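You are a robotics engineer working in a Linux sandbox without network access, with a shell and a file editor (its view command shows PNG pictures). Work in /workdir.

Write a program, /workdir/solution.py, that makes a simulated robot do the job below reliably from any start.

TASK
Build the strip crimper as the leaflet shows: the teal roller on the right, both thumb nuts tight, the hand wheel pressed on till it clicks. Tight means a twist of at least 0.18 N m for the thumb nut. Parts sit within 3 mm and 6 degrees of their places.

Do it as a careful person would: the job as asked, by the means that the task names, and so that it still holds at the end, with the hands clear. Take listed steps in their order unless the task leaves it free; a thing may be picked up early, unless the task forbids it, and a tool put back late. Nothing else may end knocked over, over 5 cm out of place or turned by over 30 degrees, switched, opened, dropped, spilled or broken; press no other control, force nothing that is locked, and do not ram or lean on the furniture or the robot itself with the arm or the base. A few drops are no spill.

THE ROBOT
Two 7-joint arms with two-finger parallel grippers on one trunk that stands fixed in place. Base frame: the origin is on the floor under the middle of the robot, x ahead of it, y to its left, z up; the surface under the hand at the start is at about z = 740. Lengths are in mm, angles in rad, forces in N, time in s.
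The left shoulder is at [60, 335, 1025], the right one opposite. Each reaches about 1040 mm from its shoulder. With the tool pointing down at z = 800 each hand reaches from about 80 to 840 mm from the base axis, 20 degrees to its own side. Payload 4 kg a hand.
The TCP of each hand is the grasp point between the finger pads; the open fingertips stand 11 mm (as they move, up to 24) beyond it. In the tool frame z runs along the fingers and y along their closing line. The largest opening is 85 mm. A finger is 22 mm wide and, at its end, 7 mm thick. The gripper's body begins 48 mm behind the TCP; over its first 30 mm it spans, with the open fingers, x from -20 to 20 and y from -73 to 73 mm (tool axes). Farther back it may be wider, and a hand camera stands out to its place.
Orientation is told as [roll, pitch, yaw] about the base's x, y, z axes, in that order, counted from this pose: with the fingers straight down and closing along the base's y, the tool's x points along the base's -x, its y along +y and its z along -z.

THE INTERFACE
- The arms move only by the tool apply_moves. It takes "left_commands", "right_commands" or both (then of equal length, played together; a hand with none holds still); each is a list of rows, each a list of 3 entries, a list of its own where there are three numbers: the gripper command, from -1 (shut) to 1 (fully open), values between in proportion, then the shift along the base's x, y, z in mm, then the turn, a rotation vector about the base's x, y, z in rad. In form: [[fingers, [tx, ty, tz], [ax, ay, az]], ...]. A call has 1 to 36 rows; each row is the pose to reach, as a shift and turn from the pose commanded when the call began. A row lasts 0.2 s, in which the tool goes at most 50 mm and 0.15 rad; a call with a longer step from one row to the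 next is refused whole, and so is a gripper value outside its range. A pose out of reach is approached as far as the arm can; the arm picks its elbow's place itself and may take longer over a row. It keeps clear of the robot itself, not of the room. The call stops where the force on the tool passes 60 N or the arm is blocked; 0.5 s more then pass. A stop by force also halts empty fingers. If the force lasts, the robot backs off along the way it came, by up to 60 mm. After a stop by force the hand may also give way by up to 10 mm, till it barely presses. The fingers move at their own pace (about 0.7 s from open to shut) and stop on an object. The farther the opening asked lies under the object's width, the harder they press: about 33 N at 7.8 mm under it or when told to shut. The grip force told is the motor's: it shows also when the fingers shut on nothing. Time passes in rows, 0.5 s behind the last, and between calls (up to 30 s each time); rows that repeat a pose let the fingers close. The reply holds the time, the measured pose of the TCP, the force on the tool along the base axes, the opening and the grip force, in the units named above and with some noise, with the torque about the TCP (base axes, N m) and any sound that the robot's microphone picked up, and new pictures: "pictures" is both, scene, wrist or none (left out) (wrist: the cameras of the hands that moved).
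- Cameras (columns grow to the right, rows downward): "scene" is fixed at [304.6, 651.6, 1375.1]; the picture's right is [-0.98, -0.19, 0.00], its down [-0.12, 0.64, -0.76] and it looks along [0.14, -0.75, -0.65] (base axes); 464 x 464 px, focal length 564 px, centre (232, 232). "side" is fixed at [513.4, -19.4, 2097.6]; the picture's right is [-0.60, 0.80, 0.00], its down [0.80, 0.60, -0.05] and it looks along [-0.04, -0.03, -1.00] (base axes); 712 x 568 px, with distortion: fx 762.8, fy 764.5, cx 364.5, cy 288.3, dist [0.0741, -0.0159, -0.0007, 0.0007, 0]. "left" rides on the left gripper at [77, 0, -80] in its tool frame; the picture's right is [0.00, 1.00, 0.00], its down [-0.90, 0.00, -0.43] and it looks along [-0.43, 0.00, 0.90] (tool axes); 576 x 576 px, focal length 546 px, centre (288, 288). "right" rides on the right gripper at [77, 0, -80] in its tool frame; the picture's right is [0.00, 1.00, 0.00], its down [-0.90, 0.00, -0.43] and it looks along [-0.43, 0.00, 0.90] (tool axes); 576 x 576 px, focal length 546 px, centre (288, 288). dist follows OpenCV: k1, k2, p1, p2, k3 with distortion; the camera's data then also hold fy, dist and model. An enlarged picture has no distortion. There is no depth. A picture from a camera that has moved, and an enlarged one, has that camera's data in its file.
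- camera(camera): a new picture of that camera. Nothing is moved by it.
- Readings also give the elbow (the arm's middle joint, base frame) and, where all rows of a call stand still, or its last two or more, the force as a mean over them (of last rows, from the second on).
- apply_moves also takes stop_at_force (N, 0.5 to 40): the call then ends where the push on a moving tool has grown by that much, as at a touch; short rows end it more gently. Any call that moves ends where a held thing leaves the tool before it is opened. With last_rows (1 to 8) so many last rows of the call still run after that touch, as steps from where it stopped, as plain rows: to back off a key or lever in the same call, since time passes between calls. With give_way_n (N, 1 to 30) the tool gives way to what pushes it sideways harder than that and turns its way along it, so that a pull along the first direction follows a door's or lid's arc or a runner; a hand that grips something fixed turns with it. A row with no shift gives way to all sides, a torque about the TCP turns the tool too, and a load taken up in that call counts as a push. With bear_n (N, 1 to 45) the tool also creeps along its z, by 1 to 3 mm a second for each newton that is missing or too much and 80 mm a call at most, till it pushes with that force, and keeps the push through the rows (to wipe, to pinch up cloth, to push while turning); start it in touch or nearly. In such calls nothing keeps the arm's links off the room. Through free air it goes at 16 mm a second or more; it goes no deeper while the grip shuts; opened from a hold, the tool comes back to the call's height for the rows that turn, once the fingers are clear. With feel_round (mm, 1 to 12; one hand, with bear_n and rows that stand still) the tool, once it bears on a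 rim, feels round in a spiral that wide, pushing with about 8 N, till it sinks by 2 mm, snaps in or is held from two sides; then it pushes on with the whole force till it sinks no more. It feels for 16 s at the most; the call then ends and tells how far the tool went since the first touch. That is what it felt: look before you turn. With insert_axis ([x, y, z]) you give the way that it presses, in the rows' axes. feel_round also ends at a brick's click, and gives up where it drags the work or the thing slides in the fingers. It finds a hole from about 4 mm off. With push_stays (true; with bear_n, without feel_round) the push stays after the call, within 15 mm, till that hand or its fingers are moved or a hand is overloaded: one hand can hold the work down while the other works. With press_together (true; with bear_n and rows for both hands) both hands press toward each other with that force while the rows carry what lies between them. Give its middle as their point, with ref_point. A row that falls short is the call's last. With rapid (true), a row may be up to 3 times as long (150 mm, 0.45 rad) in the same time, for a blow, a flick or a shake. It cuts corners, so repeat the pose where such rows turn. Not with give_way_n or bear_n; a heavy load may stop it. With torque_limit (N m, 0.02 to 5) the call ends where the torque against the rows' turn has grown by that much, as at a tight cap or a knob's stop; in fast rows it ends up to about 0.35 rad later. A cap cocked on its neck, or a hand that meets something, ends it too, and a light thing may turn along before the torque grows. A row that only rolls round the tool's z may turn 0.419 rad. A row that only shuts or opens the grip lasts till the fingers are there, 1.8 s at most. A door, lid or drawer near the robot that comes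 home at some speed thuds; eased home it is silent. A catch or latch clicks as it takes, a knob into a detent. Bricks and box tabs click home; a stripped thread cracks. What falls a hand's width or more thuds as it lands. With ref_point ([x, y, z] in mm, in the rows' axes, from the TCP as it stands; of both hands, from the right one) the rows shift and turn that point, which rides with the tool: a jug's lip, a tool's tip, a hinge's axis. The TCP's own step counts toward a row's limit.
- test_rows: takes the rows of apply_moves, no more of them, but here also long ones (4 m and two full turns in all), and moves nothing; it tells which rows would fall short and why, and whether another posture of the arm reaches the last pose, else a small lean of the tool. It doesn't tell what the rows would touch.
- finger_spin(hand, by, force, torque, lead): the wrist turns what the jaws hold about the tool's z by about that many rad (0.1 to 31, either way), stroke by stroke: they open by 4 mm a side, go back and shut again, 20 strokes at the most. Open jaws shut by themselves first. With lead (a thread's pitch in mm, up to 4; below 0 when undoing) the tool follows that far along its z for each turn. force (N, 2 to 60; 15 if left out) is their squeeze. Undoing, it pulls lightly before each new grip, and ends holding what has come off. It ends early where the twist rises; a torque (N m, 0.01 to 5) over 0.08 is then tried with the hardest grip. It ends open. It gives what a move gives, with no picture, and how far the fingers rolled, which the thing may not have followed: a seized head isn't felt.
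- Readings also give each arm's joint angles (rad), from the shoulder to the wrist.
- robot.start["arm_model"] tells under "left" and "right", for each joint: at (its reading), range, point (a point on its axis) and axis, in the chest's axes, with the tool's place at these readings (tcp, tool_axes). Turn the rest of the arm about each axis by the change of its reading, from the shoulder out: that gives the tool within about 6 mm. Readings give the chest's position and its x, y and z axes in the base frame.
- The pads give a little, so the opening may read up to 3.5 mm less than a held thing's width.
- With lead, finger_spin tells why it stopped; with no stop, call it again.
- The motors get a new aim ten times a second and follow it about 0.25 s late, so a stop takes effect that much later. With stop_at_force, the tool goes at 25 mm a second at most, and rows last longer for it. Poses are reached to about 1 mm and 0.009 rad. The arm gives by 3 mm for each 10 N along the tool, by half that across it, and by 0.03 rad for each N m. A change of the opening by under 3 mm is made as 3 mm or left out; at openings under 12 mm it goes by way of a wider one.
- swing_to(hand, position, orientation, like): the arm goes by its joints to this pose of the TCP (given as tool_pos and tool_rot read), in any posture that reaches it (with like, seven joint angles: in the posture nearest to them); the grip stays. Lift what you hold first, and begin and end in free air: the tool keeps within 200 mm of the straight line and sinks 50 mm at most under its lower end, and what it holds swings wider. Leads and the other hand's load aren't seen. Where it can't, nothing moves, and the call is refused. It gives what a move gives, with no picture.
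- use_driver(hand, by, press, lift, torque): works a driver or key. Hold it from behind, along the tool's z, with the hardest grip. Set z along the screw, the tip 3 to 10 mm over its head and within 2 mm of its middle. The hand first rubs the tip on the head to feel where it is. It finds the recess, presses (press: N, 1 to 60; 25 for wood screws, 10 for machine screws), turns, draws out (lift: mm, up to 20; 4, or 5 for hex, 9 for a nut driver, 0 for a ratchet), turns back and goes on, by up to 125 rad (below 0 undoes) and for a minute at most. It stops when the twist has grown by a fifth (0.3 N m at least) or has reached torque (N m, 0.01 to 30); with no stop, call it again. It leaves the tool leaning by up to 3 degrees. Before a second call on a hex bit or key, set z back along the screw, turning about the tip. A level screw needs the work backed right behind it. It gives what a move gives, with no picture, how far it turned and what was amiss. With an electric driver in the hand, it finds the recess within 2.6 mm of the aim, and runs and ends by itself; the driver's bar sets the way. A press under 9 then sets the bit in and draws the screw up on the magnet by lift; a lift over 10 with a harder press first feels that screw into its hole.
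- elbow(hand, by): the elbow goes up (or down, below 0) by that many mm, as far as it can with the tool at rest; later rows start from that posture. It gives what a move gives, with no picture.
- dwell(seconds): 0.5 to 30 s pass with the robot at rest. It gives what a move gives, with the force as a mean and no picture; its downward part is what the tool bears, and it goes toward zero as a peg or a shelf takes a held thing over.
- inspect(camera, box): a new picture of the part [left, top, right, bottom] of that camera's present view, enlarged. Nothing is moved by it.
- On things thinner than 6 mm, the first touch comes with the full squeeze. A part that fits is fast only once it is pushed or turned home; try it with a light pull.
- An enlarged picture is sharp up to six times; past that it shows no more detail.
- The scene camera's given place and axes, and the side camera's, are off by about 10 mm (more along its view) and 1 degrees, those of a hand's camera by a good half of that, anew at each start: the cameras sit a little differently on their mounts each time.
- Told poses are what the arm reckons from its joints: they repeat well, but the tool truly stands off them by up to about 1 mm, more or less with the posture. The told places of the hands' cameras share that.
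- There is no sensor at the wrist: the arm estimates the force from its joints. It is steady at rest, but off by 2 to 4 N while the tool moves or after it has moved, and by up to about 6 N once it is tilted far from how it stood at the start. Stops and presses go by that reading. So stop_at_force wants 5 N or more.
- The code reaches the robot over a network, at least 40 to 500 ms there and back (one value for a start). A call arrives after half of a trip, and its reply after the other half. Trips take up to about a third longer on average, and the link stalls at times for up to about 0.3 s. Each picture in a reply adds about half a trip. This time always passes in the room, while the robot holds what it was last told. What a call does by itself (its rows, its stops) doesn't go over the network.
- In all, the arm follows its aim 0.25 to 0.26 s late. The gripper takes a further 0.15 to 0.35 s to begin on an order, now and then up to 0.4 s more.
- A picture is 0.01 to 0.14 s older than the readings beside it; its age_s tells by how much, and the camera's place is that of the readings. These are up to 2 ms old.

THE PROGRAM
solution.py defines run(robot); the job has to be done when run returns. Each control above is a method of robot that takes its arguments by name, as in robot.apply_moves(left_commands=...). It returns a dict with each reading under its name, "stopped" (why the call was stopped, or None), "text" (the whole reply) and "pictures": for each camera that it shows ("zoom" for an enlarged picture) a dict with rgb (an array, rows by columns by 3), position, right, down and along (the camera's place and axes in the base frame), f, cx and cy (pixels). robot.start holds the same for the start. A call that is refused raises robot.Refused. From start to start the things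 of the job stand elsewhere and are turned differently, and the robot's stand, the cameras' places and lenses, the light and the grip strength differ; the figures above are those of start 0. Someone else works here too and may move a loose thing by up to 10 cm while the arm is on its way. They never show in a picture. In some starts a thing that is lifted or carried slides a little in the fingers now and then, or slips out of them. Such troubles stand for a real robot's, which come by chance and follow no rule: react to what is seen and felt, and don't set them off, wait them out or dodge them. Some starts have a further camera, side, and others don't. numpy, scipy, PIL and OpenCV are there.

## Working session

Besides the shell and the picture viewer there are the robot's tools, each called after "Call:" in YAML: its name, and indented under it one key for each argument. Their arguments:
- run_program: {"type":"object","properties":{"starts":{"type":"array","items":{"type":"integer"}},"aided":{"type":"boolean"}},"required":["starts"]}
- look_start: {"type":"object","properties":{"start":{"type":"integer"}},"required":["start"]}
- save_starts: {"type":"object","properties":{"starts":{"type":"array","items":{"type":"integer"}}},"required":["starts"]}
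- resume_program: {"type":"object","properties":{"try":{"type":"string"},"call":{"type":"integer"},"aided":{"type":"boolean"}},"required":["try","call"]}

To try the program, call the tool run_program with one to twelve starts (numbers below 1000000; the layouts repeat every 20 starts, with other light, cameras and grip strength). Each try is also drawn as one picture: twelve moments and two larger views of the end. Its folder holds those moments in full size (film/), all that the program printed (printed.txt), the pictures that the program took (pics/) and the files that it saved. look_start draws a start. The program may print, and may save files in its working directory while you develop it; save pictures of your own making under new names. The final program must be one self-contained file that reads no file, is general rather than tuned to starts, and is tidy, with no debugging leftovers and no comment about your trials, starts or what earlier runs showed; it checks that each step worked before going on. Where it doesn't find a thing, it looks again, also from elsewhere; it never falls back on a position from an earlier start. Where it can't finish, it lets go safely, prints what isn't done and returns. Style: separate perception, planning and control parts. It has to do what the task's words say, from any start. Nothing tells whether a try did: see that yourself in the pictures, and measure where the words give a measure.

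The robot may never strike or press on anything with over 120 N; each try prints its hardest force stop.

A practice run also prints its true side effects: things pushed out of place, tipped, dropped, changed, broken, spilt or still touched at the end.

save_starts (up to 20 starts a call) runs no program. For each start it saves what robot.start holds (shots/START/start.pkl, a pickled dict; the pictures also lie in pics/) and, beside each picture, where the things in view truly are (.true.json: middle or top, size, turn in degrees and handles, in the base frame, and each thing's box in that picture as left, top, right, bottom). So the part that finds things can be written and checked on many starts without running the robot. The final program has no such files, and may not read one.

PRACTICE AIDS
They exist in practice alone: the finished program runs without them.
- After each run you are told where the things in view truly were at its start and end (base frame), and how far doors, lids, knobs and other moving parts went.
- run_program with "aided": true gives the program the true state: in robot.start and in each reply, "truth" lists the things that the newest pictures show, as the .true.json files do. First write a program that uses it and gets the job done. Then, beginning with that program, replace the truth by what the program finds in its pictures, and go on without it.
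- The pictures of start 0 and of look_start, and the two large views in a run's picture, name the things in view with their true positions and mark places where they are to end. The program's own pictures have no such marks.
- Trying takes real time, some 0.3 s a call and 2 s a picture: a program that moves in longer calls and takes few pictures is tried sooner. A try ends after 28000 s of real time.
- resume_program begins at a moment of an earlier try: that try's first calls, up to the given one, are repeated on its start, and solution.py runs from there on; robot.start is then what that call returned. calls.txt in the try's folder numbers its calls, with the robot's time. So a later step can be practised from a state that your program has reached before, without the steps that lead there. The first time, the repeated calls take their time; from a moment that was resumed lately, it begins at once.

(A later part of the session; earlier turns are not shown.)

```bash
cd /workdir; ls; wc -l src/*.py; cat src/a_geometry.py src/b_parts.py
```

```text
dev
pics
runs
shots
solution.py
src
start0
   185 src/a_geometry.py
   229 src/b_parts.py
   230 src/c_fitting.py
   169 src/d_survey.py
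   275 src/e_finding.py
    99 src/f_arm.py
   371 src/g_planning.py
   200 src/h_hand.py
   201 src/i_rig.py
   102 src/j_handling.py
   225 src/k_job.py
  2286 total
"""Builds the strip crimper with a two-armed robot.

Parts are found by colour in the hand cameras' pictures and measured by fitting
edge models to enlarged views. Lengths are in mm, angles in rad, forces in N.
"""
from collections import defaultdict
from contextlib import contextmanager, suppress
from dataclasses import dataclass
from functools import cache, cached_property
from itertools import product

import cv2
import numpy as np
from scipy.spatial.transform import Rotation

# =============================================================================
# Geometry
# =============================================================================

X, Y, Z = np.eye(3)


def unit(v):
    v = np.asarray(v, float)
    return v / (np.linalg.norm(v, axis=-1, keepdims=True) + 1e-12)


def turn(vector):
    return Rotation.from_rotvec(vector).as_matrix()


def turn_vector(matrix):
    return Rotation.from_matrix(matrix).as_rotvec()


def frame(place=(0, 0, 0), axes=np.eye(3)):
    pose = np.eye(4)
    pose[:3, :3], pose[:3, 3] = axes, place
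    return pose


def inverse(pose):
    return frame(-pose[:3, :3].T @ pose[:3, 3], pose[:3, :3].T)


def mean_pose(poses):
    poses = np.array(poses)
    return frame(poses[:, :3, 3].mean(0), Rotation.from_matrix(poses[:, :3, :3]).mean().as_matrix())


def carry(pose, points):
    return np.asarray(points, float) @ pose[:3, :3].T + pose[:3, 3]


def shifted(pose, by):
    return frame(pose[:3, 3] + by, pose[:3, :3])


def turned(pose, vector, about=None):
    about = pose[:3, 3] if about is None else about
    rotation = turn(vector)
    return frame(about + rotation @ (pose[:3, 3] - about), rotation @ pose[:3, :3])


def angle_between(a, b):
    return float(np.arccos(np.clip(unit(a) @ unit(b), -1, 1)))


def turn_onto(a, b):
    """The shortest turn that takes direction a to direction b."""
    axis = np.cross(a, b)
    if np.linalg.norm(axis) < 1e-9:
        axis = np.cross(a, X if abs(unit(a)[0]) < 0.9 else Y)
    return unit(axis) * angle_between(a, b)


def heading(direction):
    return float(np.arctan2(direction[1], direction[0]))


def wrap(angle, period=2 * np.pi):
    return (angle + period / 2) % period - period / 2


class Shape:
    """A rigid model: sample points on its edges, and triangles that hide things."""

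    def __init__(self):
        self.points, self.tangents = np.zeros((0, 3)), np.zeros((0, 3))
        self.normals, self.sharp = np.zeros((0, 2, 3)), np.zeros(0, bool)
        self.triangles = np.zeros((0, 3, 3))

    def add_edges(self, starts, ends, normals, sharp, spacing):
        counts = np.maximum(1, np.round(np.linalg.norm(ends - starts, axis=1) / spacing)).astype(int)
        index = np.repeat(np.arange(len(counts)), counts)
        share = np.concatenate([(np.arange(n) + 0.5) / n for n in counts])[:, None]
        self.points = np.vstack([self.points, starts[index] + share * (ends - starts)[index]])
        self.tangents = np.vstack([self.tangents, unit(ends - starts)[index]])
        self.normals = np.vstack([self.normals, normals[index]])
        self.sharp = np.concatenate([self.sharp, sharp[index]])

    def loft(self, rings, spacing=1.5, crease=0.45):
        """Adds a solid through anticlockwise rings, given from the bottom outward and up."""
        rings = np.asarray(rings, float)
        a, d = rings[:-1], rings[1:]
        b, c = np.roll(a, -1, 1), np.roll(d, -1, 1)
        faces = unit(np.cross(c - a, d - b))
        triangles = np.concatenate([np.stack([a, b, c], 2), np.stack([a, c, d], 2)]).reshape(-1, 3, 3)
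        area = np.linalg.norm(np.cross(*(triangles[:, 1:] - triangles[:, :1]).transpose(1, 0, 2)), axis=1)
        self.triangles = np.vstack([self.triangles, triangles[area > 1e-6]])
        for starts, ends, one, other in ((a, b, np.roll(faces, 1, 0), faces), (a, d, np.roll(faces, 1, 1), faces)):
            starts, ends, one, other = (v.reshape(-1, 3) for v in (starts, ends, one, other))
            bend = (one * other).sum(1)
            real = (np.linalg.norm(ends - starts, axis=1) > 1e-6) & (bend < 0.9999)
            self.add_edges(starts[real], ends[real], np.stack([one, other], 1)[real],
                           bend[real] < np.cos(crease), spacing)
        return self

    def lathe(self, profile, centre=(0, 0), sides=36, **options):
        """Adds a turned solid from (radius, z) pairs; a radius may be an outline."""
        circle = round_outline(np.ones(sides))
        rings = []
        for radius, z in profile:
            outline = radius * circle if np.isscalar(radius) else radius
            rings.append(np.c_[outline + centre, np.full(len(outline), z)])
        return self.loft(rings, **options)

    def box(self, size, bottom, top, centre=(0, 0), **options):
        outline = rectangle(*size)
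        return self.lathe([(0 * outline, bottom), (outline, bottom), (outline, top), (0 * outline, top)],
                          centre, **options)

    def mark(self, outline, z, facing=1, spacing=1.0):
        """Adds the rim of an opening in a level face."""
        starts = np.c_[outline, np.full(len(outline), z)]
        self.add_edges(starts, np.roll(starts, -1, 0), np.tile(facing * Z, (len(starts), 2, 1)),
                       np.ones(len(starts), bool), spacing)
        return self

    @cached_property
    def surface(self):
        """Points spread evenly over the faces, and their normals."""
        count, (a, b, c) = 300, self.triangles.transpose(1, 0, 2)
        normals = np.cross(b - a, c - a)
        total = np.cumsum(np.linalg.norm(normals, axis=1))
        index = np.searchsorted(total, (np.arange(count) + 0.5) * total[-1] / count)
        shares = np.random.default_rng(0).dirichlet((1, 1, 1), count)
        return (self.triangles[index] * shares[..., None]).sum(1), unit(normals[index])

    def visible_edges(self, pose, eye, screens=()):
        """Indices of the edge points seen from eye; screens are triangles in the base frame."""
        local_eye = carry(inverse(pose), eye)
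        front = np.einsum('nkj,nj->nk', self.normals, local_eye - self.points) > 0
        drawn = np.flatnonzero((self.sharp & front.any(1)) | (front[:, 0] != front[:, 1]))
        lifted = self.points[drawn] + 0.08 * unit(self.normals[drawn].sum(1))
        seen = ~hidden(lifted, local_eye, self.triangles)
        for triangles in screens:
            seen &= ~hidden(carry(pose, lifted), eye, triangles)
        return drawn[seen]


def round_outline(radii, angles=None):
    angles = np.arange(len(radii)) * 2 * np.pi / len(radii) if angles is None else angles
    return np.c_[radii * np.cos(angles), radii * np.sin(angles)]


def circle(radius, centre=(0, 0), sides=32):
    return round_outline(np.full(sides, float(radius))) + centre


def rectangle(length, width, centre=(0, 0)):
    return np.array([[1, -1], [1, 1], [-1, 1], [-1, -1]]) * (length / 2, width / 2) + centre


def hidden(points, eye, triangles):
    """Which points lie behind any of the triangles as seen from eye."""
    if not len(triangles) or not len(points):
        return np.zeros(len(points), bool)
    a, b, c = (triangles - eye).transpose(1, 0, 2)
    volume = (np.cross(a, b) * c).sum(1)
    facing = volume < -1e-9
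    rays = (points - eye).astype(np.float32)
    shares = [rays @ (np.cross(p, q)[facing] / volume[facing, None]).T.astype(np.float32)
              for p, q in ((a, b), (b, c), (c, a))]
    return ((shares[0] >= 0) & (shares[1] >= 0) & (shares[2] >= 0) & (sum(shares) > 1.0005)).any(1)
# =============================================================================
# Models of the gripper and of the things on the table
# =============================================================================

TABLE = 740.0
OPENINGS = (0, 12.2, 25.2, 42.3, 64.4, 85)
FINGER_COMMANDS = (-1, -0.7, -0.4, 0, 0.5, 1)
PAD_WIDTH, PAD_LENGTH, PAD_THICKNESS = 22.0, 37.5, 6.6
CAMERA_MOUNT = frame((77, 0, -80), np.array([Y, unit([-0.9029, 0, -0.4298]), unit([-0.4298, 0, 0.9029])]).T)
DOWN = np.diag([-1.0, 1.0, -1.0])

BASE_HEIGHT, AXLE_X, STUD_X, STUD_TOP, POCKET_Y = 24.0, 17.3, 58.0, 45.0, 36.0
PIN_TOP, NECK_TOP, POCKET_DEPTH = 33.0, 51.0, 15.0
TOOTH_PITCH = 2 * np.pi / 14
LEAFLET_WIDTH, LEAFLET_RUN, LEAFLET_RISE = 420.0, 145.0, 263.0
HOLDER_PLACES, PLATE_PLACE = ((-60, 70, 32), (-15, 70, 32)), (0, 65, 22)


def fingertip(opening):
    """How far the fingertips stand beyond the TCP."""
    return np.sqrt(57.15 ** 2 - ((opening - 11.3) / 2) ** 2) - 32.25


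def pad_outline(tip):
    corner, arc = 4.85, np.linspace(0, np.pi / 2, 5)
    side = np.vstack([[PAD_WIDTH / 2, tip - PAD_LENGTH],
                      np.c_[PAD_WIDTH / 2 - corner * (1 - np.cos(arc)), tip - corner * (1 - np.sin(arc))]])
    return np.vstack([side, side[::-1] * (-1, 1)])


def finger_pads(opening):
    tip = fingertip(opening)
    outline = pad_outline(tip)
    middle = 0 * outline + (0, tip - 10)
    inner, rubber, outer = opening / 2 + np.array([0, 1.5, PAD_THICKNESS])
    shape = Shape()
    for low, high in ((inner, rubber), (rubber, outer), (-rubber, -inner), (-outer, -rubber)):
        shape.loft([np.insert(ring, 1, y, axis=1)
                    for ring, y in ((middle, high), (outline, high), (outline, low), (middle, low))])
    return shape


def finger_screen(opening):
    """Triangles, in the tool frame, round all of the fingers that the camera sees."""
    tip, shape = fingertip(opening), Shape()
    for side in (-1, 1):
        for bottom, top, thickness in ((-PAD_LENGTH, 0.3, PAD_THICKNESS + 0.5), (-PAD_LENGTH, -8, 14), (-70, -30, 30)):
            shape.box((PAD_WIDTH + 0.6, thickness), tip + bottom, tip + top,
                      (0, side * (opening + thickness - 0.5) / 2), spacing=100)
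    return shape.triangles


def box_surface(low, high, spacing):
    grid = np.stack(np.meshgrid(*(np.linspace(a, b, int((b - a) / spacing) + 2) for a, b in zip(low, high))), -1)
    return grid[((grid == low) | (grid == high)).any(-1)]


@cache
def gripper_points(opening, grip_width):
    """Points on the fingers, and on the rest of the hand, as they close from an opening to a width."""
    tip, inner, half = fingertip(grip_width), opening / 2, PAD_WIDTH / 2
    ends = np.vstack([pad_outline(tip), [(x, tip) for x in (-3, 0, 3)]])
    fingers = np.vstack([*(np.insert(ends, 1, y, axis=1) for y in np.linspace(grip_width / 2, inner + PAD_THICKNESS, 6)),
                         box_surface((-half, inner, tip - 36), (half, inner + 13.5, tip - 10), 4)])
    links = box_surface((-19, inner - 4, -48), (19, inner + 30, tip - 36), 10)
    body = [box_surface(low, high, 12) for low, high in (
        ((-20, -73, -78), (20, 73, -44)), ((-45, -52, -190), (45, 52, -78)), ((-66, -32, -150), (-35, 32, -90)),
        ((40, -22, -120), (106, 22, -66)), ((40, -49, -190), (91, 49, -135)), ((-46, -46, -350), (46, 46, -190)))]
    return np.vstack([fingers, fingers * (1, -1, 1)]), np.vstack([links, links * (1, -1, 1), *body])


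def roller_shape(bottom, necked):
    angles = TOOTH_PITCH * np.arange(14)[:, None] + [-0.133, -0.036, 0.036, 0.133]
    teeth, top = round_outline(np.tile([14.65, 18.5, 18.5, 14.65], 14), angles.ravel()), bottom + 22
    shape = Shape().lathe([(0 * teeth, bottom), (teeth, bottom), (teeth, top), (0 * teeth, top)])
    shape.mark(circle(4.3), bottom, -1)
    if necked:
        return shape.lathe([(0, top), (8, top), (8, top + 23.5), (6.5, top + 25), (0, top + 25)])
    return shape.mark(circle(4.3), top)


def guide_shape():
    shape = Shape().box((23.5, 11.6), -18.7, 2.1)
    return shape.box((10.5, 11.6), 2.1, 18.7, (6.5, 0)).box((10.5, 11.6), 2.1, 18.7, (-6.5, 0))


def plate_shape():
    shape = Shape().box((144.3, 32.3), -2.5, 2.5)
    for x, radius in ((-STUD_X, 3.3), (-AXLE_X, 4.3), (AXLE_X, 8.35), (STUD_X, 3.3)):
        shape.mark(circle(radius, (x, 0)), 2.5).mark(circle(radius, (x, 0)), -2.5, -1)
    return shape


def wheel_shape():
    rim = round_outline(19.5 + 0.8 * np.cos(9 * np.arange(54) * 2 * np.pi / 54))
    return Shape().lathe([(0 * rim, -11), (12 * unit(rim), -11), (12 * unit(rim), -3), (rim, -3), (rim, 9),
                          (0.872 * rim, 11), (0 * rim, 11)], crease=0.7).mark(circle(8.2), -11, -1)


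def base_shape():
    """The crimper's base; its origin is the middle of the top, and x runs to the right."""
    shape = Shape().box((156, 106), -18, 0, spacing=3).box((160, 110), -BASE_HEIGHT, -18, spacing=6)
    for side in (-1, 1):
        shape.mark(circle(4.3, (side * AXLE_X, 0)), 0).mark(rectangle(24.6, 12.6, (0, side * POCKET_Y)), 0)
        shape.lathe([(0, 0), (3, 0), (3, STUD_TOP - 1), (2, STUD_TOP), (0, STUD_TOP)], (side * STUD_X, 0), 16, spacing=3)
    return shape


def leaflet_shape():
    """The origin is the middle of the leaflet's lower edge, and y runs away from the robot."""
    side = np.array([[0, 0], [LEAFLET_RUN, LEAFLET_RISE], [LEAFLET_RUN + 3, LEAFLET_RISE - 2], [3, 0]])
    middle, half = 0 * side + side.mean(0), LEAFLET_WIDTH / 2
    return Shape().loft([np.insert(ring, 0, x, axis=1) for ring, x in
                         ((middle, half), (side, half), (side, -half), (middle, -half))], spacing=6)


def board_shape(fixtures):
    shape = Shape().box((200, 220), 0, 8, spacing=5)
    for size, top, centre in fixtures:
        shape.box(size, 8, top, centre, spacing=3)
    return shape


def tube_shape(radius, half_height, bore, outer_chamfer, inner_chamfer):
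    upper = [(radius, half_height - outer_chamfer), (radius - outer_chamfer, half_height),
             (bore + inner_chamfer, half_height), (bore, half_height - inner_chamfer)]
    lower = [(r, -z) for r, z in upper[::-1]]
    return Shape().lathe([*lower, *upper, lower[0]])


SHAPES = {
    'base': base_shape(),
    'leaflet': leaflet_shape(),
    'board': board_shape([]),
    'roller board': board_shape([((85, 30), 22, (-37.5, 70)), ((58, 10), 16, (53, 70))]),
    'frame board': board_shape([((9, 54), 20, (-38, 65)), ((9, 54), 20, (38, 65))]),
    'pin': Shape().lathe([(0, -24), (2.9, -24), (4, -22.5), (4, 22.5), (2.9, 24), (0, 24)], sides=24),
    'washer': tube_shape(12, 2, 4.4, 0.4, 0.5),
    'yellow roller': roller_shape(-11, False),
    'teal roller': roller_shape(-23.5, True),
    'guide': guide_shape(),
    'spacer': tube_shape(8, 13.5, 3.4, 0.4, 0.8),
    'plate': plate_shape(),
    'nut': Shape().lathe([(3.3, -6.5), (7, -6.5), (7, -2.5), (13.1, -2.5), (13.1, 6.5), (3.3, 6.5), (3.3, -6.5)]),
    'wheel': wheel_shape()}


def all_round(count, width, breadth=0.0, phase=0.0, cost=0.0):
    return tuple((phase + 2 * np.pi * n / count, width, breadth, cost) for n in range(count))


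@dataclass(frozen=True)
class Kind:
    """A kind of part. Its origin is its middle, and z points up once it is built in."""
    name: str
    colour: str
    areas: tuple      # least and greatest size of its patch in a picture
    height: float
    period: float     # the turn after which it looks the same; 0 if round
    reversible: bool
    sides: tuple      # each pair that the pads may hold: the tool's yaw, their distance, their breadth, a cost
    band: tuple       # the stretch of z that these sides cover
    ends: tuple       # the length and breadth of the end faces
    tip: float        # the z down to which the fingertips should reach
    lean: float       # how far the tool may lean from the part's axis when building it in

    @property
    def shape(self):
        return SHAPES[self.name]

    @property
    def radius(self):
        """The radius of the ball round it."""
        return np.linalg.norm(self.shape.points, axis=1).max()

    @property
    def looks(self):
        """Ways in which it shows from above: least and greatest area, radius, and height over what it rests on."""
        whole = (*self.areas, self.radius, abs(self.shape.points).max(0).min() + 3)
        return [whole, (25, 70, 4, self.height)] if self.name == 'pin' else [whole]


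TEETH = all_round(14, 36.3) + all_round(14, 37, phase=TOOTH_PITCH / 2, cost=1.5)
KINDS = {kind.name: kind for kind in (
    Kind('pin', 'steel', (130, 350), 48, 0, True, all_round(24, 8), (-22, 22), (5, 5), 6, 1.4),
    Kind('washer', 'white', (350, 480), 4, 0, True, all_round(24, 24), (-2, 2), (17, 17), -4.0, 0),
    Kind('yellow roller', 'golden', (850, 1400), 22, TOOTH_PITCH, True, TEETH, (-11, 11), (22, 22), -5, 0.45),
    Kind('teal roller', 'teal', (900, 1550), 47, TOOTH_PITCH, False, TEETH, (-23.5, -1.5), (10, 10), -16, 0.45),
    Kind('guide', 'red', (290, 1050), 38, np.pi, False,
         all_round(2, 24, 11, np.pi / 2) + all_round(2, 12, 23, cost=1.0), (-18, 18), (23, 11), 1, 0.45),
    Kind('spacer', 'black', (200, 480), 27, 0, True, all_round(24, 16), (-13, 13), (11, 11), -3, 0.45),
    Kind('plate', 'blue', (3200, 4700), 5, 2 * np.pi, True, all_round(2, 32.3, 144), (-2.5, 2.5), (144, 32), -3.8, 0),
    Kind('nut', 'golden', (300, 600), 13, 0, False, all_round(24, 26), (-2.5, 6.5), (10, 10), -2, 0),
    Kind('wheel', 'orange', (750, 1350), 22, 2 * np.pi / 9, False,
         all_round(18, 39.4, phase=np.pi / 18), (-3, 9), (17, 17), -3, 0))}


@dataclass(frozen=True)
class Seat:
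    """A part's place in the crimper, in the frame of the base."""
    label: str
    kind: Kind
    x: float
    y: float
    floor: float      # the height of the part's underside when it is home
    mouth: float      # the height at which it first meets the crimper
    slack: float = 0  # how far above its place it may be let go
    catch: float = 0  # how far above its place it rests until it is screwed or pressed on
    push: float = 6   # the force with which it is put on

    def pose(self, spin=0.0, rise=0.0):
        return frame((self.x, self.y, self.floor + self.kind.height / 2 + rise), turn(spin * Z))


STEPS = (
    Seat('left axle pin', KINDS['pin'], -AXLE_X, 0, PIN_TOP - 48, 0, slack=2),
    Seat('right axle pin', KINDS['pin'], AXLE_X, 0, PIN_TOP - 48, 0, slack=2),
    Seat('left washer', KINDS['washer'], -AXLE_X, 0, 0, PIN_TOP, slack=3),
    Seat('right washer', KINDS['washer'], AXLE_X, 0, 0, PIN_TOP, slack=3),
    Seat('yellow roller', KINDS['yellow roller'], -AXLE_X, 0, 4, PIN_TOP, slack=3),
    Seat('teal roller', KINDS['teal roller'], AXLE_X, 0, 4, PIN_TOP, slack=3),
    Seat('far strip guide', KINDS['guide'], 0, POCKET_Y, -POCKET_DEPTH, 0),
    Seat('near strip guide', KINDS['guide'], 0, -POCKET_Y, -POCKET_DEPTH, 0),
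    Seat('left spacer', KINDS['spacer'], -STUD_X, 0, 0, STUD_TOP, slack=3),
    Seat('right spacer', KINDS['spacer'], STUD_X, 0, 0, STUD_TOP, slack=3),
    Seat('top plate', KINDS['plate'], 0, 0, 27, NECK_TOP, slack=2),
    Seat('left thumb nut', KINDS['nut'], -STUD_X, 0, 32, STUD_TOP, slack=1, catch=6.5),
    Seat('right thumb nut', KINDS['nut'], STUD_X, 0, 32, STUD_TOP, slack=1, catch=6.5),
    Seat('hand wheel', KINDS['wheel'], AXLE_X, 0, 41, NECK_TOP, slack=2, catch=1.5, push=22))
```

```bash
cd /workdir; cat src/c_fitting.py src/d_survey.py
```

```text
# =============================================================================
# Perception: pictures and edge fitting
# =============================================================================

def told_pose(data):
    """The camera's pose as the robot tells it with a picture."""
    axes = np.array([data['right'], data['down'], data['along']]).T
    return frame(data['position'], Rotation.from_matrix(axes).as_matrix())


class Camera:
    """A hand's camera: its mount as told and as measured, and the table's colour in its pictures."""

    def __init__(self, told_mount):
        self.told_mount = self.mount = told_mount
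        self.tint = None


class Picture:
    """A hand camera's picture. Its pose follows later refinements of the camera's mount."""

    def __init__(self, data, camera):
        self.camera = camera
        self.tool = told_pose(data) @ inverse(camera.told_mount)
        self.rgb = np.asarray(data['rgb'])
        self.focal, self.centre = float(data['f']), np.array([data['cx'], data['cy']]) - 0.5
        self.screens = []
        self.blurs, self.edge_maps = {}, {}

    @property
    def pose(self):
        return self.tool @ self.camera.mount

    @property
    def eye(self):
        return self.pose[:3, 3]

    @cached_property
    def masks(self):
        return colour_masks(self)

    @cached_property
    def glint(self):
        """How much each pixel outshines what lies a pin's width to either side, from 0 to 1."""
        scale = self.scale(self.on_level(np.array(self.rgb.shape[1::-1]) / 2, TABLE))
        pale = np.log(cv2.GaussianBlur(self.rgb.min(2).astype(np.float32), (0, 0), 0.8) + 10)
        rise = cv2.morphologyEx(pale, cv2.MORPH_TOPHAT, np.ones((2 * int(4.5 * scale) + 1,) * 2, np.uint8))
        rise = cv2.GaussianBlur(rise * self.masks['steel'], (0, 0), 0.7 * scale)
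        return rise / (rise + 0.3)

    def project(self, points):
        local = carry(inverse(self.pose), points)
        return self.centre + self.focal * local[..., :2] / np.maximum(local[..., 2:], 1.0)

    def ray(self, pixels):
        flat = (np.asarray(pixels, float) - self.centre) / self.focal
        return np.concatenate([flat, np.ones_like(flat[..., :1])], -1) @ self.pose[:3, :3].T

    def on_level(self, pixels, z):
        ray = self.ray(pixels)
        return self.eye + ray * (z - self.eye[2]) / np.minimum(ray[..., 2:], -1e-3)

    def scale(self, point):
        """Pixels per mm at that point."""
        return self.focal / max(carry(inverse(self.pose), point)[2], 1.0)

    def contains(self, pixels, margin=2):
        return ((pixels > margin) & (pixels < np.array(self.rgb.shape[1::-1]) - 1 - margin)).all(-1)

    def shows(self, point):
        return bool(self.contains(self.project(point), 15)
                    and not any(hidden(point[None], self.eye, triangles)[0] for triangles in self.screens))

    def silhouette(self, solids):
        """The pixels on or just beside any of these sets of triangles."""
        covered = np.zeros(self.rgb.shape[:2], np.uint8)
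        for triangles in solids:
            for corners in self.project(triangles):
                cv2.fillConvexPoly(covered, corners.round().astype(np.int32), 1)
        return cv2.dilate(covered, np.ones((5, 5), np.uint8)) > 0

    def blurred_lab(self, blur):
        """The picture's Lab colours, with the contrast among the darkest ones raised."""
        lab = cv2.cvtColor(self.rgb.astype(np.float32) / 255, cv2.COLOR_RGB2Lab)
        lab[..., 0] -= 30 * np.exp(-lab[..., 0] / 8)
        return cv2.GaussianBlur(lab, (0, 0), blur)

    def sample(self, pixels, blur):
        blur = round(2 ** (round(2 * np.log2(blur)) / 2), 2)
        if blur not in self.blurs:
            self.blurs[blur] = self.blurred_lab(blur)
        grid = pixels.reshape(len(pixels), -1, 2).astype(np.float32)
        colours = cv2.remap(self.blurs[blur], grid, None, cv2.INTER_LINEAR, borderMode=cv2.BORDER_REPLICATE)
        return colours.reshape(pixels.shape[:-1] + (3,))

    def edge_map(self, shrink):
        """How clear an edge runs across each of eight directions, in the picture shrunk that many times."""
        if shrink not in self.edge_maps:
            small = self.blurred_lab(0.8 * shrink)[::shrink, ::shrink]
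            by_column, by_row = (cv2.Sobel(small, -1, *order, scale=0.4) for order in ((1, 0), (0, 1)))
            slopes = np.array([np.linalg.norm(np.float32(np.cos(a)) * by_column + np.float32(np.sin(a)) * by_row, axis=2)
                               for a in np.arange(8) * np.pi / 8])
            clear = np.maximum(slopes - 1.2 * np.roll(slopes, 4, 0) - 1.0, 0)
            self.edge_maps[shrink] = clear / (clear + 8.0)
        return self.edge_maps[shrink]

    def outline(self, shape, pose, screens=()):
        """The shape's edge points that this picture shows: indices, pixels and directions along the edges."""
        index = shape.visible_edges(pose, self.eye, [*self.screens, *screens])
        points = carry(pose, shape.points[index])
        pixels = self.project(points)
        along = self.project(points + 0.1 * shape.tangents[index] @ pose[:3, :3].T) - pixels
        usable = self.contains(pixels) & (np.linalg.norm(along, axis=1) > 0.02 * self.scale(pose[:3, 3]))
        return index[usable], pixels[usable], unit(along[usable])


class EdgeMatch:
    """A shape's visible edge points, each paired with the best picture edge within `reach` mm."""

    STEPS = 8
    COMMON_ERROR = 0.03  # the part of the misfits that does not average out

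    def __init__(self, picture, shape, pose, reach, screens=()):
        self.picture = picture
        self.scale = picture.scale(pose[:3, 3])
        self.index, pixels, along = picture.outline(shape, pose, screens)
        self.pixels, self.local = pixels, shape.points[self.index]
        self.across = along[:, ::-1] * (1, -1)
        self.step = max(0.4, reach * self.scale / self.STEPS)
        self.offsets, self.weights = np.zeros(len(pixels)), np.zeros(len(pixels))
        if len(pixels):
            self.search(pixels, along)
        self.targets = pixels + self.offsets[:, None] * self.across

    def search(self, pixels, along):
        steps = np.arange(-self.STEPS - 2, self.STEPS + 3)
        blur = max(0.8, 0.6 * self.step)
        stride = max(1.2, 1.2 * self.step)
        grid = (pixels[:, None, None] + self.step * steps[None, :, None, None] * self.across[:, None, None]
                + stride * np.array([-1, 0, 1])[None, None, :, None] * along[:, None, None])
        colours = self.picture.sample(grid, blur)
        to_contrast = 2.5 * np.hypot(blur, 1.0)
        slope = (colours[:, 2:] - colours[:, :-2]).mean(2) / (2 * self.step)
        drift = (colours[:, 1:-1, 2] - colours[:, 1:-1, 0]) / (2 * stride)
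        strength = to_contrast * np.linalg.norm(slope, axis=2)
        askew = to_contrast * np.linalg.norm(drift, axis=2)[:, 1:-1]
        before, here, after = strength[:, :-2], strength[:, 1:-1], strength[:, 2:]
        clear = np.maximum(here - 1.5 * askew - 1.0, 0) * ((here >= before) & (here > after))
        merit = clear / (clear + 8.0)
        best = (merit * np.exp(-(steps[2:-2] / (0.8 * self.STEPS)) ** 2)).argmax(1)
        pick = np.arange(len(pixels)), best
        bend = np.minimum(before[pick] - 2 * here[pick] + after[pick], -1e-6)
        self.offsets = self.step * (steps[2:-2][best] + np.clip(0.5 * (before[pick] - after[pick]) / bend, -1, 1))
        self.weights = merit[pick]

    def equations(self, pose, spread):
        """Misfits in mm, their weights, and their gradients by each point's place."""
        points = carry(pose, self.local)
        camera = self.picture.pose
        local = carry(inverse(camera), points)
        misfit = ((self.picture.project(points) - self.targets) * self.across).sum(1) / self.scale
        gradient = np.c_[self.across, -(self.across * local[:, :2]).sum(1) / local[:, 2]]
        gradient = gradient * (self.picture.focal / self.scale / local[:, 2:]) @ camera[:3, :3].T
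        spread = max(spread, 0.5 / self.scale)
        variance = spread ** 2 + self.weights.sum() * self.COMMON_ERROR ** 2
        return points, misfit, self.weights / (1 + (misfit / spread) ** 2) ** 2 / variance, gradient

    def support(self, tolerance):
        """For each point, how well a picture edge within the tolerance backs it (0 to 1)."""
        tolerance = max(tolerance * self.scale, 1.0)
        return np.minimum(1.0, 1.6 * self.weights) * np.exp(-(self.offsets / tolerance) ** 2)

    def extents(self):
        """For each point, the share that it has to itself of its little square of the picture."""
        squares = np.floor(self.pixels / (1.5 * self.scale)) @ (1, 1000)
        _, square, counts = np.unique(squares, return_inverse=True, return_counts=True)
        return 1 / counts[square]


def deviation(pose, reference):
    """The shift and the turn, in base axes, from the reference to the pose."""
    return np.array([(pose - reference)[:3, 3], turn_vector(pose[:3, :3] @ reference[:3, :3].T)])


def fit_pose(pictures, shape, start, doubt, reaches, screens=(), axes=None):
    """Fits a shape's pose; doubt holds the start's six standard deviations, in its own or the given axes."""
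    pose, axes = start, start[:3, :3] if axes is None else axes
    stiffness = np.diag(1 / np.asarray(doubt, float) ** 2)
    for reach in reaches:
        matches = [EdgeMatch(picture, shape, pose, reach, screens) for picture in pictures]
        for spread in (0.8 * reach, 0.5 * reach, 0.3 * reach):
            normal, side = stiffness.copy(), -stiffness @ (deviation(pose, start) @ axes).ravel()
            for match in matches:
                points, misfit, weights, gradient = match.equations(pose, spread)
                jacobian = np.c_[gradient @ axes, np.cross(points - pose[:3, 3], gradient) @ axes]
                normal += jacobian.T @ (jacobian * weights[:, None])
                side -= jacobian.T @ (misfit * weights)
            step = np.linalg.solve(normal, side)
            pose = shifted(turned(pose, axes @ step[3:]), axes @ step[:3])
    return pose


def edge_score(pictures, shape, pose, tolerance=0.3, screens=()):
    """The share of the shape's visible edges that the pictures confirm."""
    support = np.concatenate([EdgeMatch(picture, shape, pose, 2 * tolerance, screens).support(tolerance)
                              for picture in pictures])
    return float(support.sum() / (len(support) + 5))


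def edge_directions(along):
    """For directions along edges, the layers of a picture's edge map that suit them."""
    return np.round(np.arctan2(-along[:, 0], along[:, 1]) * 8 / np.pi).astype(int) % 8


def search_shift(picture, shape, pose, span, grain, screens=()):
    """Slides the shape's outline over the picture by up to `span` mm; gives the best score and ray."""
    scale = picture.scale(pose[:3, 3])
    shrink = max(1, round(grain * scale))
    reach = int(span * scale / shrink) + 1
    maps = picture.edge_map(shrink)
    _, pixels, along = picture.outline(shape, pose, screens)
    every = len(pixels) // 150 + 1
    directions = edge_directions(along)
    total = np.zeros((2 * reach + 1, 2 * reach + 1), np.float32)
    for (column, row), direction in zip(np.round(pixels[::every] / shrink).astype(int) - reach, directions[::every]):
        patch = maps[direction, max(row, 0):row + 2 * reach + 1, max(column, 0):column + 2 * reach + 1]
        total[max(-row, 0):, max(-column, 0):][:patch.shape[0], :patch.shape[1]] += patch
    best = np.array(np.unravel_index(total.argmax(), total.shape))[::-1]
    ray = picture.ray(picture.project(pose[:3, 3]) + shrink * (best - reach))
    return total.max() / (len(pixels) / every + 5), ray
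# =============================================================================
# Perception: the camera's mount, and the layout of the table
# =============================================================================

def measure_mount(picture, opening):
    """The camera's pose in the tool frame, from where the finger pads show; also how well they fit."""
    pads, tool = finger_pads(opening + 0.2), picture.tool
    fits = []
    for nearer in np.arange(-12, 13, 3):
        pose = shifted(tool, nearer * picture.pose[:3, 2])
        _, ray = search_shift(picture, pads, pose, 12, 0.5)
        pose[:3, 3] = picture.eye + ray * carry(inverse(picture.pose), pose[:3, 3])[2]
        pose = fit_pose([picture], pads, pose, [5, 5, 5, 0.01, 0.01, 0.01], [1.5, 1, 0.6, 0.4, 0.3])
        fits.append((edge_score([picture], pads, pose, 0.15), pose))
    score, pose = max(fits, key=lambda fit: fit[0])
    return inverse(pose) @ picture.pose, score


def refine_mount(pictures, shape, pose, screens):
    """Turns a camera about the fingertips until its pictures from several sides agree on a fixture's place."""
    camera, fingers = pictures[0].camera, 5 * Z
    hinges = np.array([Y, np.cross(Y, unit(fingers - camera.mount[:3, 3]))])
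    for _ in range(2):
        fits = [settle_flat([picture], shape, round_about(pose), screens) for picture in pictures]
        rows = []
        for picture, (_, seen) in zip(pictures, fits):
            ray = seen[:3, 3] - picture.eye
            moves = np.cross(hinges @ picture.tool[:3, :3].T, seen[:3, 3] - carry(picture.tool, fingers))
            rows.append(np.c_[np.eye(2), (np.outer(moves[:, 2] / ray[2], ray) - moves)[:, :2].T])
        solution, misfit = np.linalg.lstsq(np.vstack(rows), np.ravel([seen[:2, 3] for _, seen in fits]), rcond=None)[:2]
        if min(score for score, _ in fits) < 0.35 or misfit.sum() > 2.5:
            return False
        camera.mount = turned(camera.mount, solution[2:] @ hinges, fingers)
    return True


def log_colours(picture):
    """Per pixel: the logarithms of red over green and of blue over green, and the brightness."""
    rgb = cv2.GaussianBlur(picture.rgb.astype(np.float32), (0, 0), 1.0) + 8
    return np.dstack([np.log(rgb[..., [0, 2]] / rgb[..., 1:2]), rgb[..., 1]])


def table_tint(pictures):
    """The table's colour in one camera, against which all other colours are judged."""
    spots = np.stack(np.meshgrid(np.arange(290, 620, 6.0), np.arange(-450, 400, 6.0), [TABLE]), -1).reshape(-1, 3)
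    samples = []
    for picture in pictures:
        pixels = picture.project(spots)
        column, row = pixels[picture.contains(pixels)].round().astype(int).T
        samples.append(log_colours(picture)[row, column])
    samples = np.vstack(samples)
    samples = samples[(abs(samples[:, 0] + 0.1) < 0.2) & (abs(samples[:, 1]) < 0.25) & (samples[:, 2] > 70)]
    return np.median(samples[:, :2], 0)


def colour_masks(picture, ignored=()):
    red, blue, light = log_colours(picture).transpose(2, 0, 1)
    red, blue = red - picture.camera.tint[0], blue - picture.camera.tint[1]
    free = ~picture.silhouette([*picture.screens, *ignored])
    table = free & (abs(red + 0.005) < 0.035) & (abs(blue) < 0.04) & (light > 45)
    wood = free & (abs(red - 0.28) < 0.14) & (abs(blue + 0.32) < 0.15)
    level = np.median(np.r_[light[table], 1.35 * light[wood], 160])
    grey = (abs(red - 0.06) < 0.11) & (abs(blue - 0.01) < 0.13)
    masks = dict(table=table, wood=wood, free=free,
                 teal=(red < -0.25) & (abs(blue + 0.12) < 0.17), blue=(blue > 0.22) & (red < -0.05),
                 red=(red > 0.42) & (blue > -0.15), orange=(red > 0.44) & (blue < -0.3),
                 golden=(blue < -0.33 - 0.6 * np.maximum(red, 0)) & (red < 0.38),
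                 black=grey & (light < 0.56 * level) & (red > 0.0),
                 white=grey & ~table & (light > 1.08 * level), steel=grey & ~table)
    return {name: mask & free for name, mask in masks.items()}


class Plan:
    """A grid over the table, indexed [x, y]."""

    CORNER, SIZE = np.array([100.0, -700.0]), np.array([900, 1400])

    def __init__(self, cell):
        self.cell = cell
        self.shape = tuple(int(n) for n in self.SIZE // cell)

    def lines(self):
        """The cells' x as a column and their y as a row."""
        return [np.float32(corner + self.cell * index)
                for corner, index in zip(self.CORNER, np.indices(self.shape, sparse=True))]

    def spots(self, z):
        return np.dstack(np.broadcast_arrays(*self.lines(), float(z)))

    def cells(self, points):
        index = np.rint((points[..., :2] - self.CORNER) / self.cell).astype(np.int32)
        return np.clip(index[..., 0], 0, self.shape[0] - 1), np.clip(index[..., 1], 0, self.shape[1] - 1)

    def shares(self, pictures, names, z):
        """For each colour, the share of the pictures in which a spot at that height shows it."""
        totals = {name: np.zeros(self.shape, np.float32) for name in ('free', *names)}
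        for picture in pictures:
            pixels = picture.project(self.spots(z)).astype(np.float32)
            for name, total in totals.items():
                total += cv2.remap(picture.masks[name].astype(np.float32), pixels, None, cv2.INTER_LINEAR)
        return [totals[name] / (totals['free'] + 0.05) for name in names]

    def best_match(self, terms, yaws):
        """Where weighted rectangles (share, weight, size, centre) together cover the most of their shares."""
        best = (-np.inf, None)
        for yaw in yaws:
            axes, total = turn(yaw * Z), 0
            for share, weight, size, centre in terms:
                corners = rectangle(*size, centre) @ axes[:2, :2].T / self.cell
                half = int(abs(corners).max()) + 1
                kernel = np.zeros((2 * half + 1, 2 * half + 1), np.float32)
                cv2.fillConvexPoly(kernel, np.rint(16 * (corners[:, ::-1] + half)).astype(np.int32), 1, shift=4)
                total = total + weight * cv2.filter2D(share, -1, kernel / kernel.sum(), borderType=cv2.BORDER_CONSTANT)
            cell = np.array(np.unravel_index(total.argmax(), self.shape))
            best = max(best, (total.max(), frame([*(self.CORNER + self.cell * cell), TABLE], axes)), key=lambda m: m[0])
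        return best[1]


def settle_flat(pictures, shape, poses, screens=()):
    """Fits a thing that stands on the table, from several starts; gives the best score and pose."""
    fits = [(0.0, poses[0])]
    for pose in poses:
        showing = [picture for picture in pictures if len(picture.outline(shape, pose)[0]) > 15]
        if showing:
            pose = fit_pose(showing, shape, pose, [8, 8, 0.3, 0.001, 0.001, 0.1], [8, 5, 3, 2], screens)
            fits.append((edge_score(showing, shape, pose, 1.5, screens), pose))
    return max(fits, key=lambda fit: fit[0])


def round_about(pose):
    return [pose @ frame(step) for step in (0 * X, 9 * X, -9 * X, 9 * Y, -9 * Y)]


def find_leaflet(pictures):
    plan = Plan(4)
    white, table = plan.shares(pictures, ('white', 'table'), TABLE)
    terms = [(white, 1, (420, 9), (0, 7)), (table, 1, (420, 9), (0, -7)), (table, -1, (420, 50), (0, 28))]
    pose = plan.best_match(terms, np.radians(np.arange(-120, -59, 2.5)))
    return settle_flat(pictures, SHAPES['leaflet'], round_about(pose))


def find_slabs(pictures, built):
    """The two cork boards and the base, as the largest patches of wood colour: a score and a pose by name."""
    plan = Plan(4)
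    wood, table, blue = plan.shares(pictures, ('wood', 'table', 'blue'), TABLE + 14)
    cover = np.clip(wood - table, -1, 1)
    poses = []
    for size in ((200, 220), (200, 220), (160, 110)):
        poses.append(plan.best_match([(cover, 1, size, (0, 0))], np.radians(np.arange(-178, 0, 4))))
        local = carry(inverse(poses[-1]), plan.spots(TABLE))
        cover[(abs(local[..., :2]) < np.array(size) / 2 + 3).all(-1)] = -1
    boards = []
    for pose in poses[:2]:
        _, pose = settle_flat(pictures, SHAPES['board'], round_about(pose) + round_about(turned(pose, np.pi / 2 * Z)))
        ways = [pose, turned(pose, np.pi * Z)]
        under_plate = [(1.0, way) for way in ways if blue[plan.cells(carry(way, PLATE_PLACE))] > 0.3]
        boards.append([settle_flat(pictures, SHAPES['roller board'], ways),
                       under_plate[0] if under_plate else settle_flat(pictures, SHAPES['frame board'], ways)])
    (_, frames), (rollers, _) = sorted(boards, key=lambda fits: fits[0][0] - fits[1][0])
    base = shifted(poses[2], BASE_HEIGHT * Z)
    return {'roller board': rollers, 'frame board': frames,
            'base': settle_flat(pictures, SHAPES['base'], round_about(base), [carry(base, part) for part in built])}


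def find_bare_table(pictures):
    """Spots, 10 mm apart, where the table's own top shows."""
    plan = Plan(10)
    bare = (plan.shares(pictures, ('table',), TABLE)[0] > 0.6).astype(np.uint8)
    return plan.spots(TABLE)[cv2.morphologyEx(bare, cv2.MORPH_OPEN, np.ones((5, 5), np.uint8)) > 0][:, :2]
```

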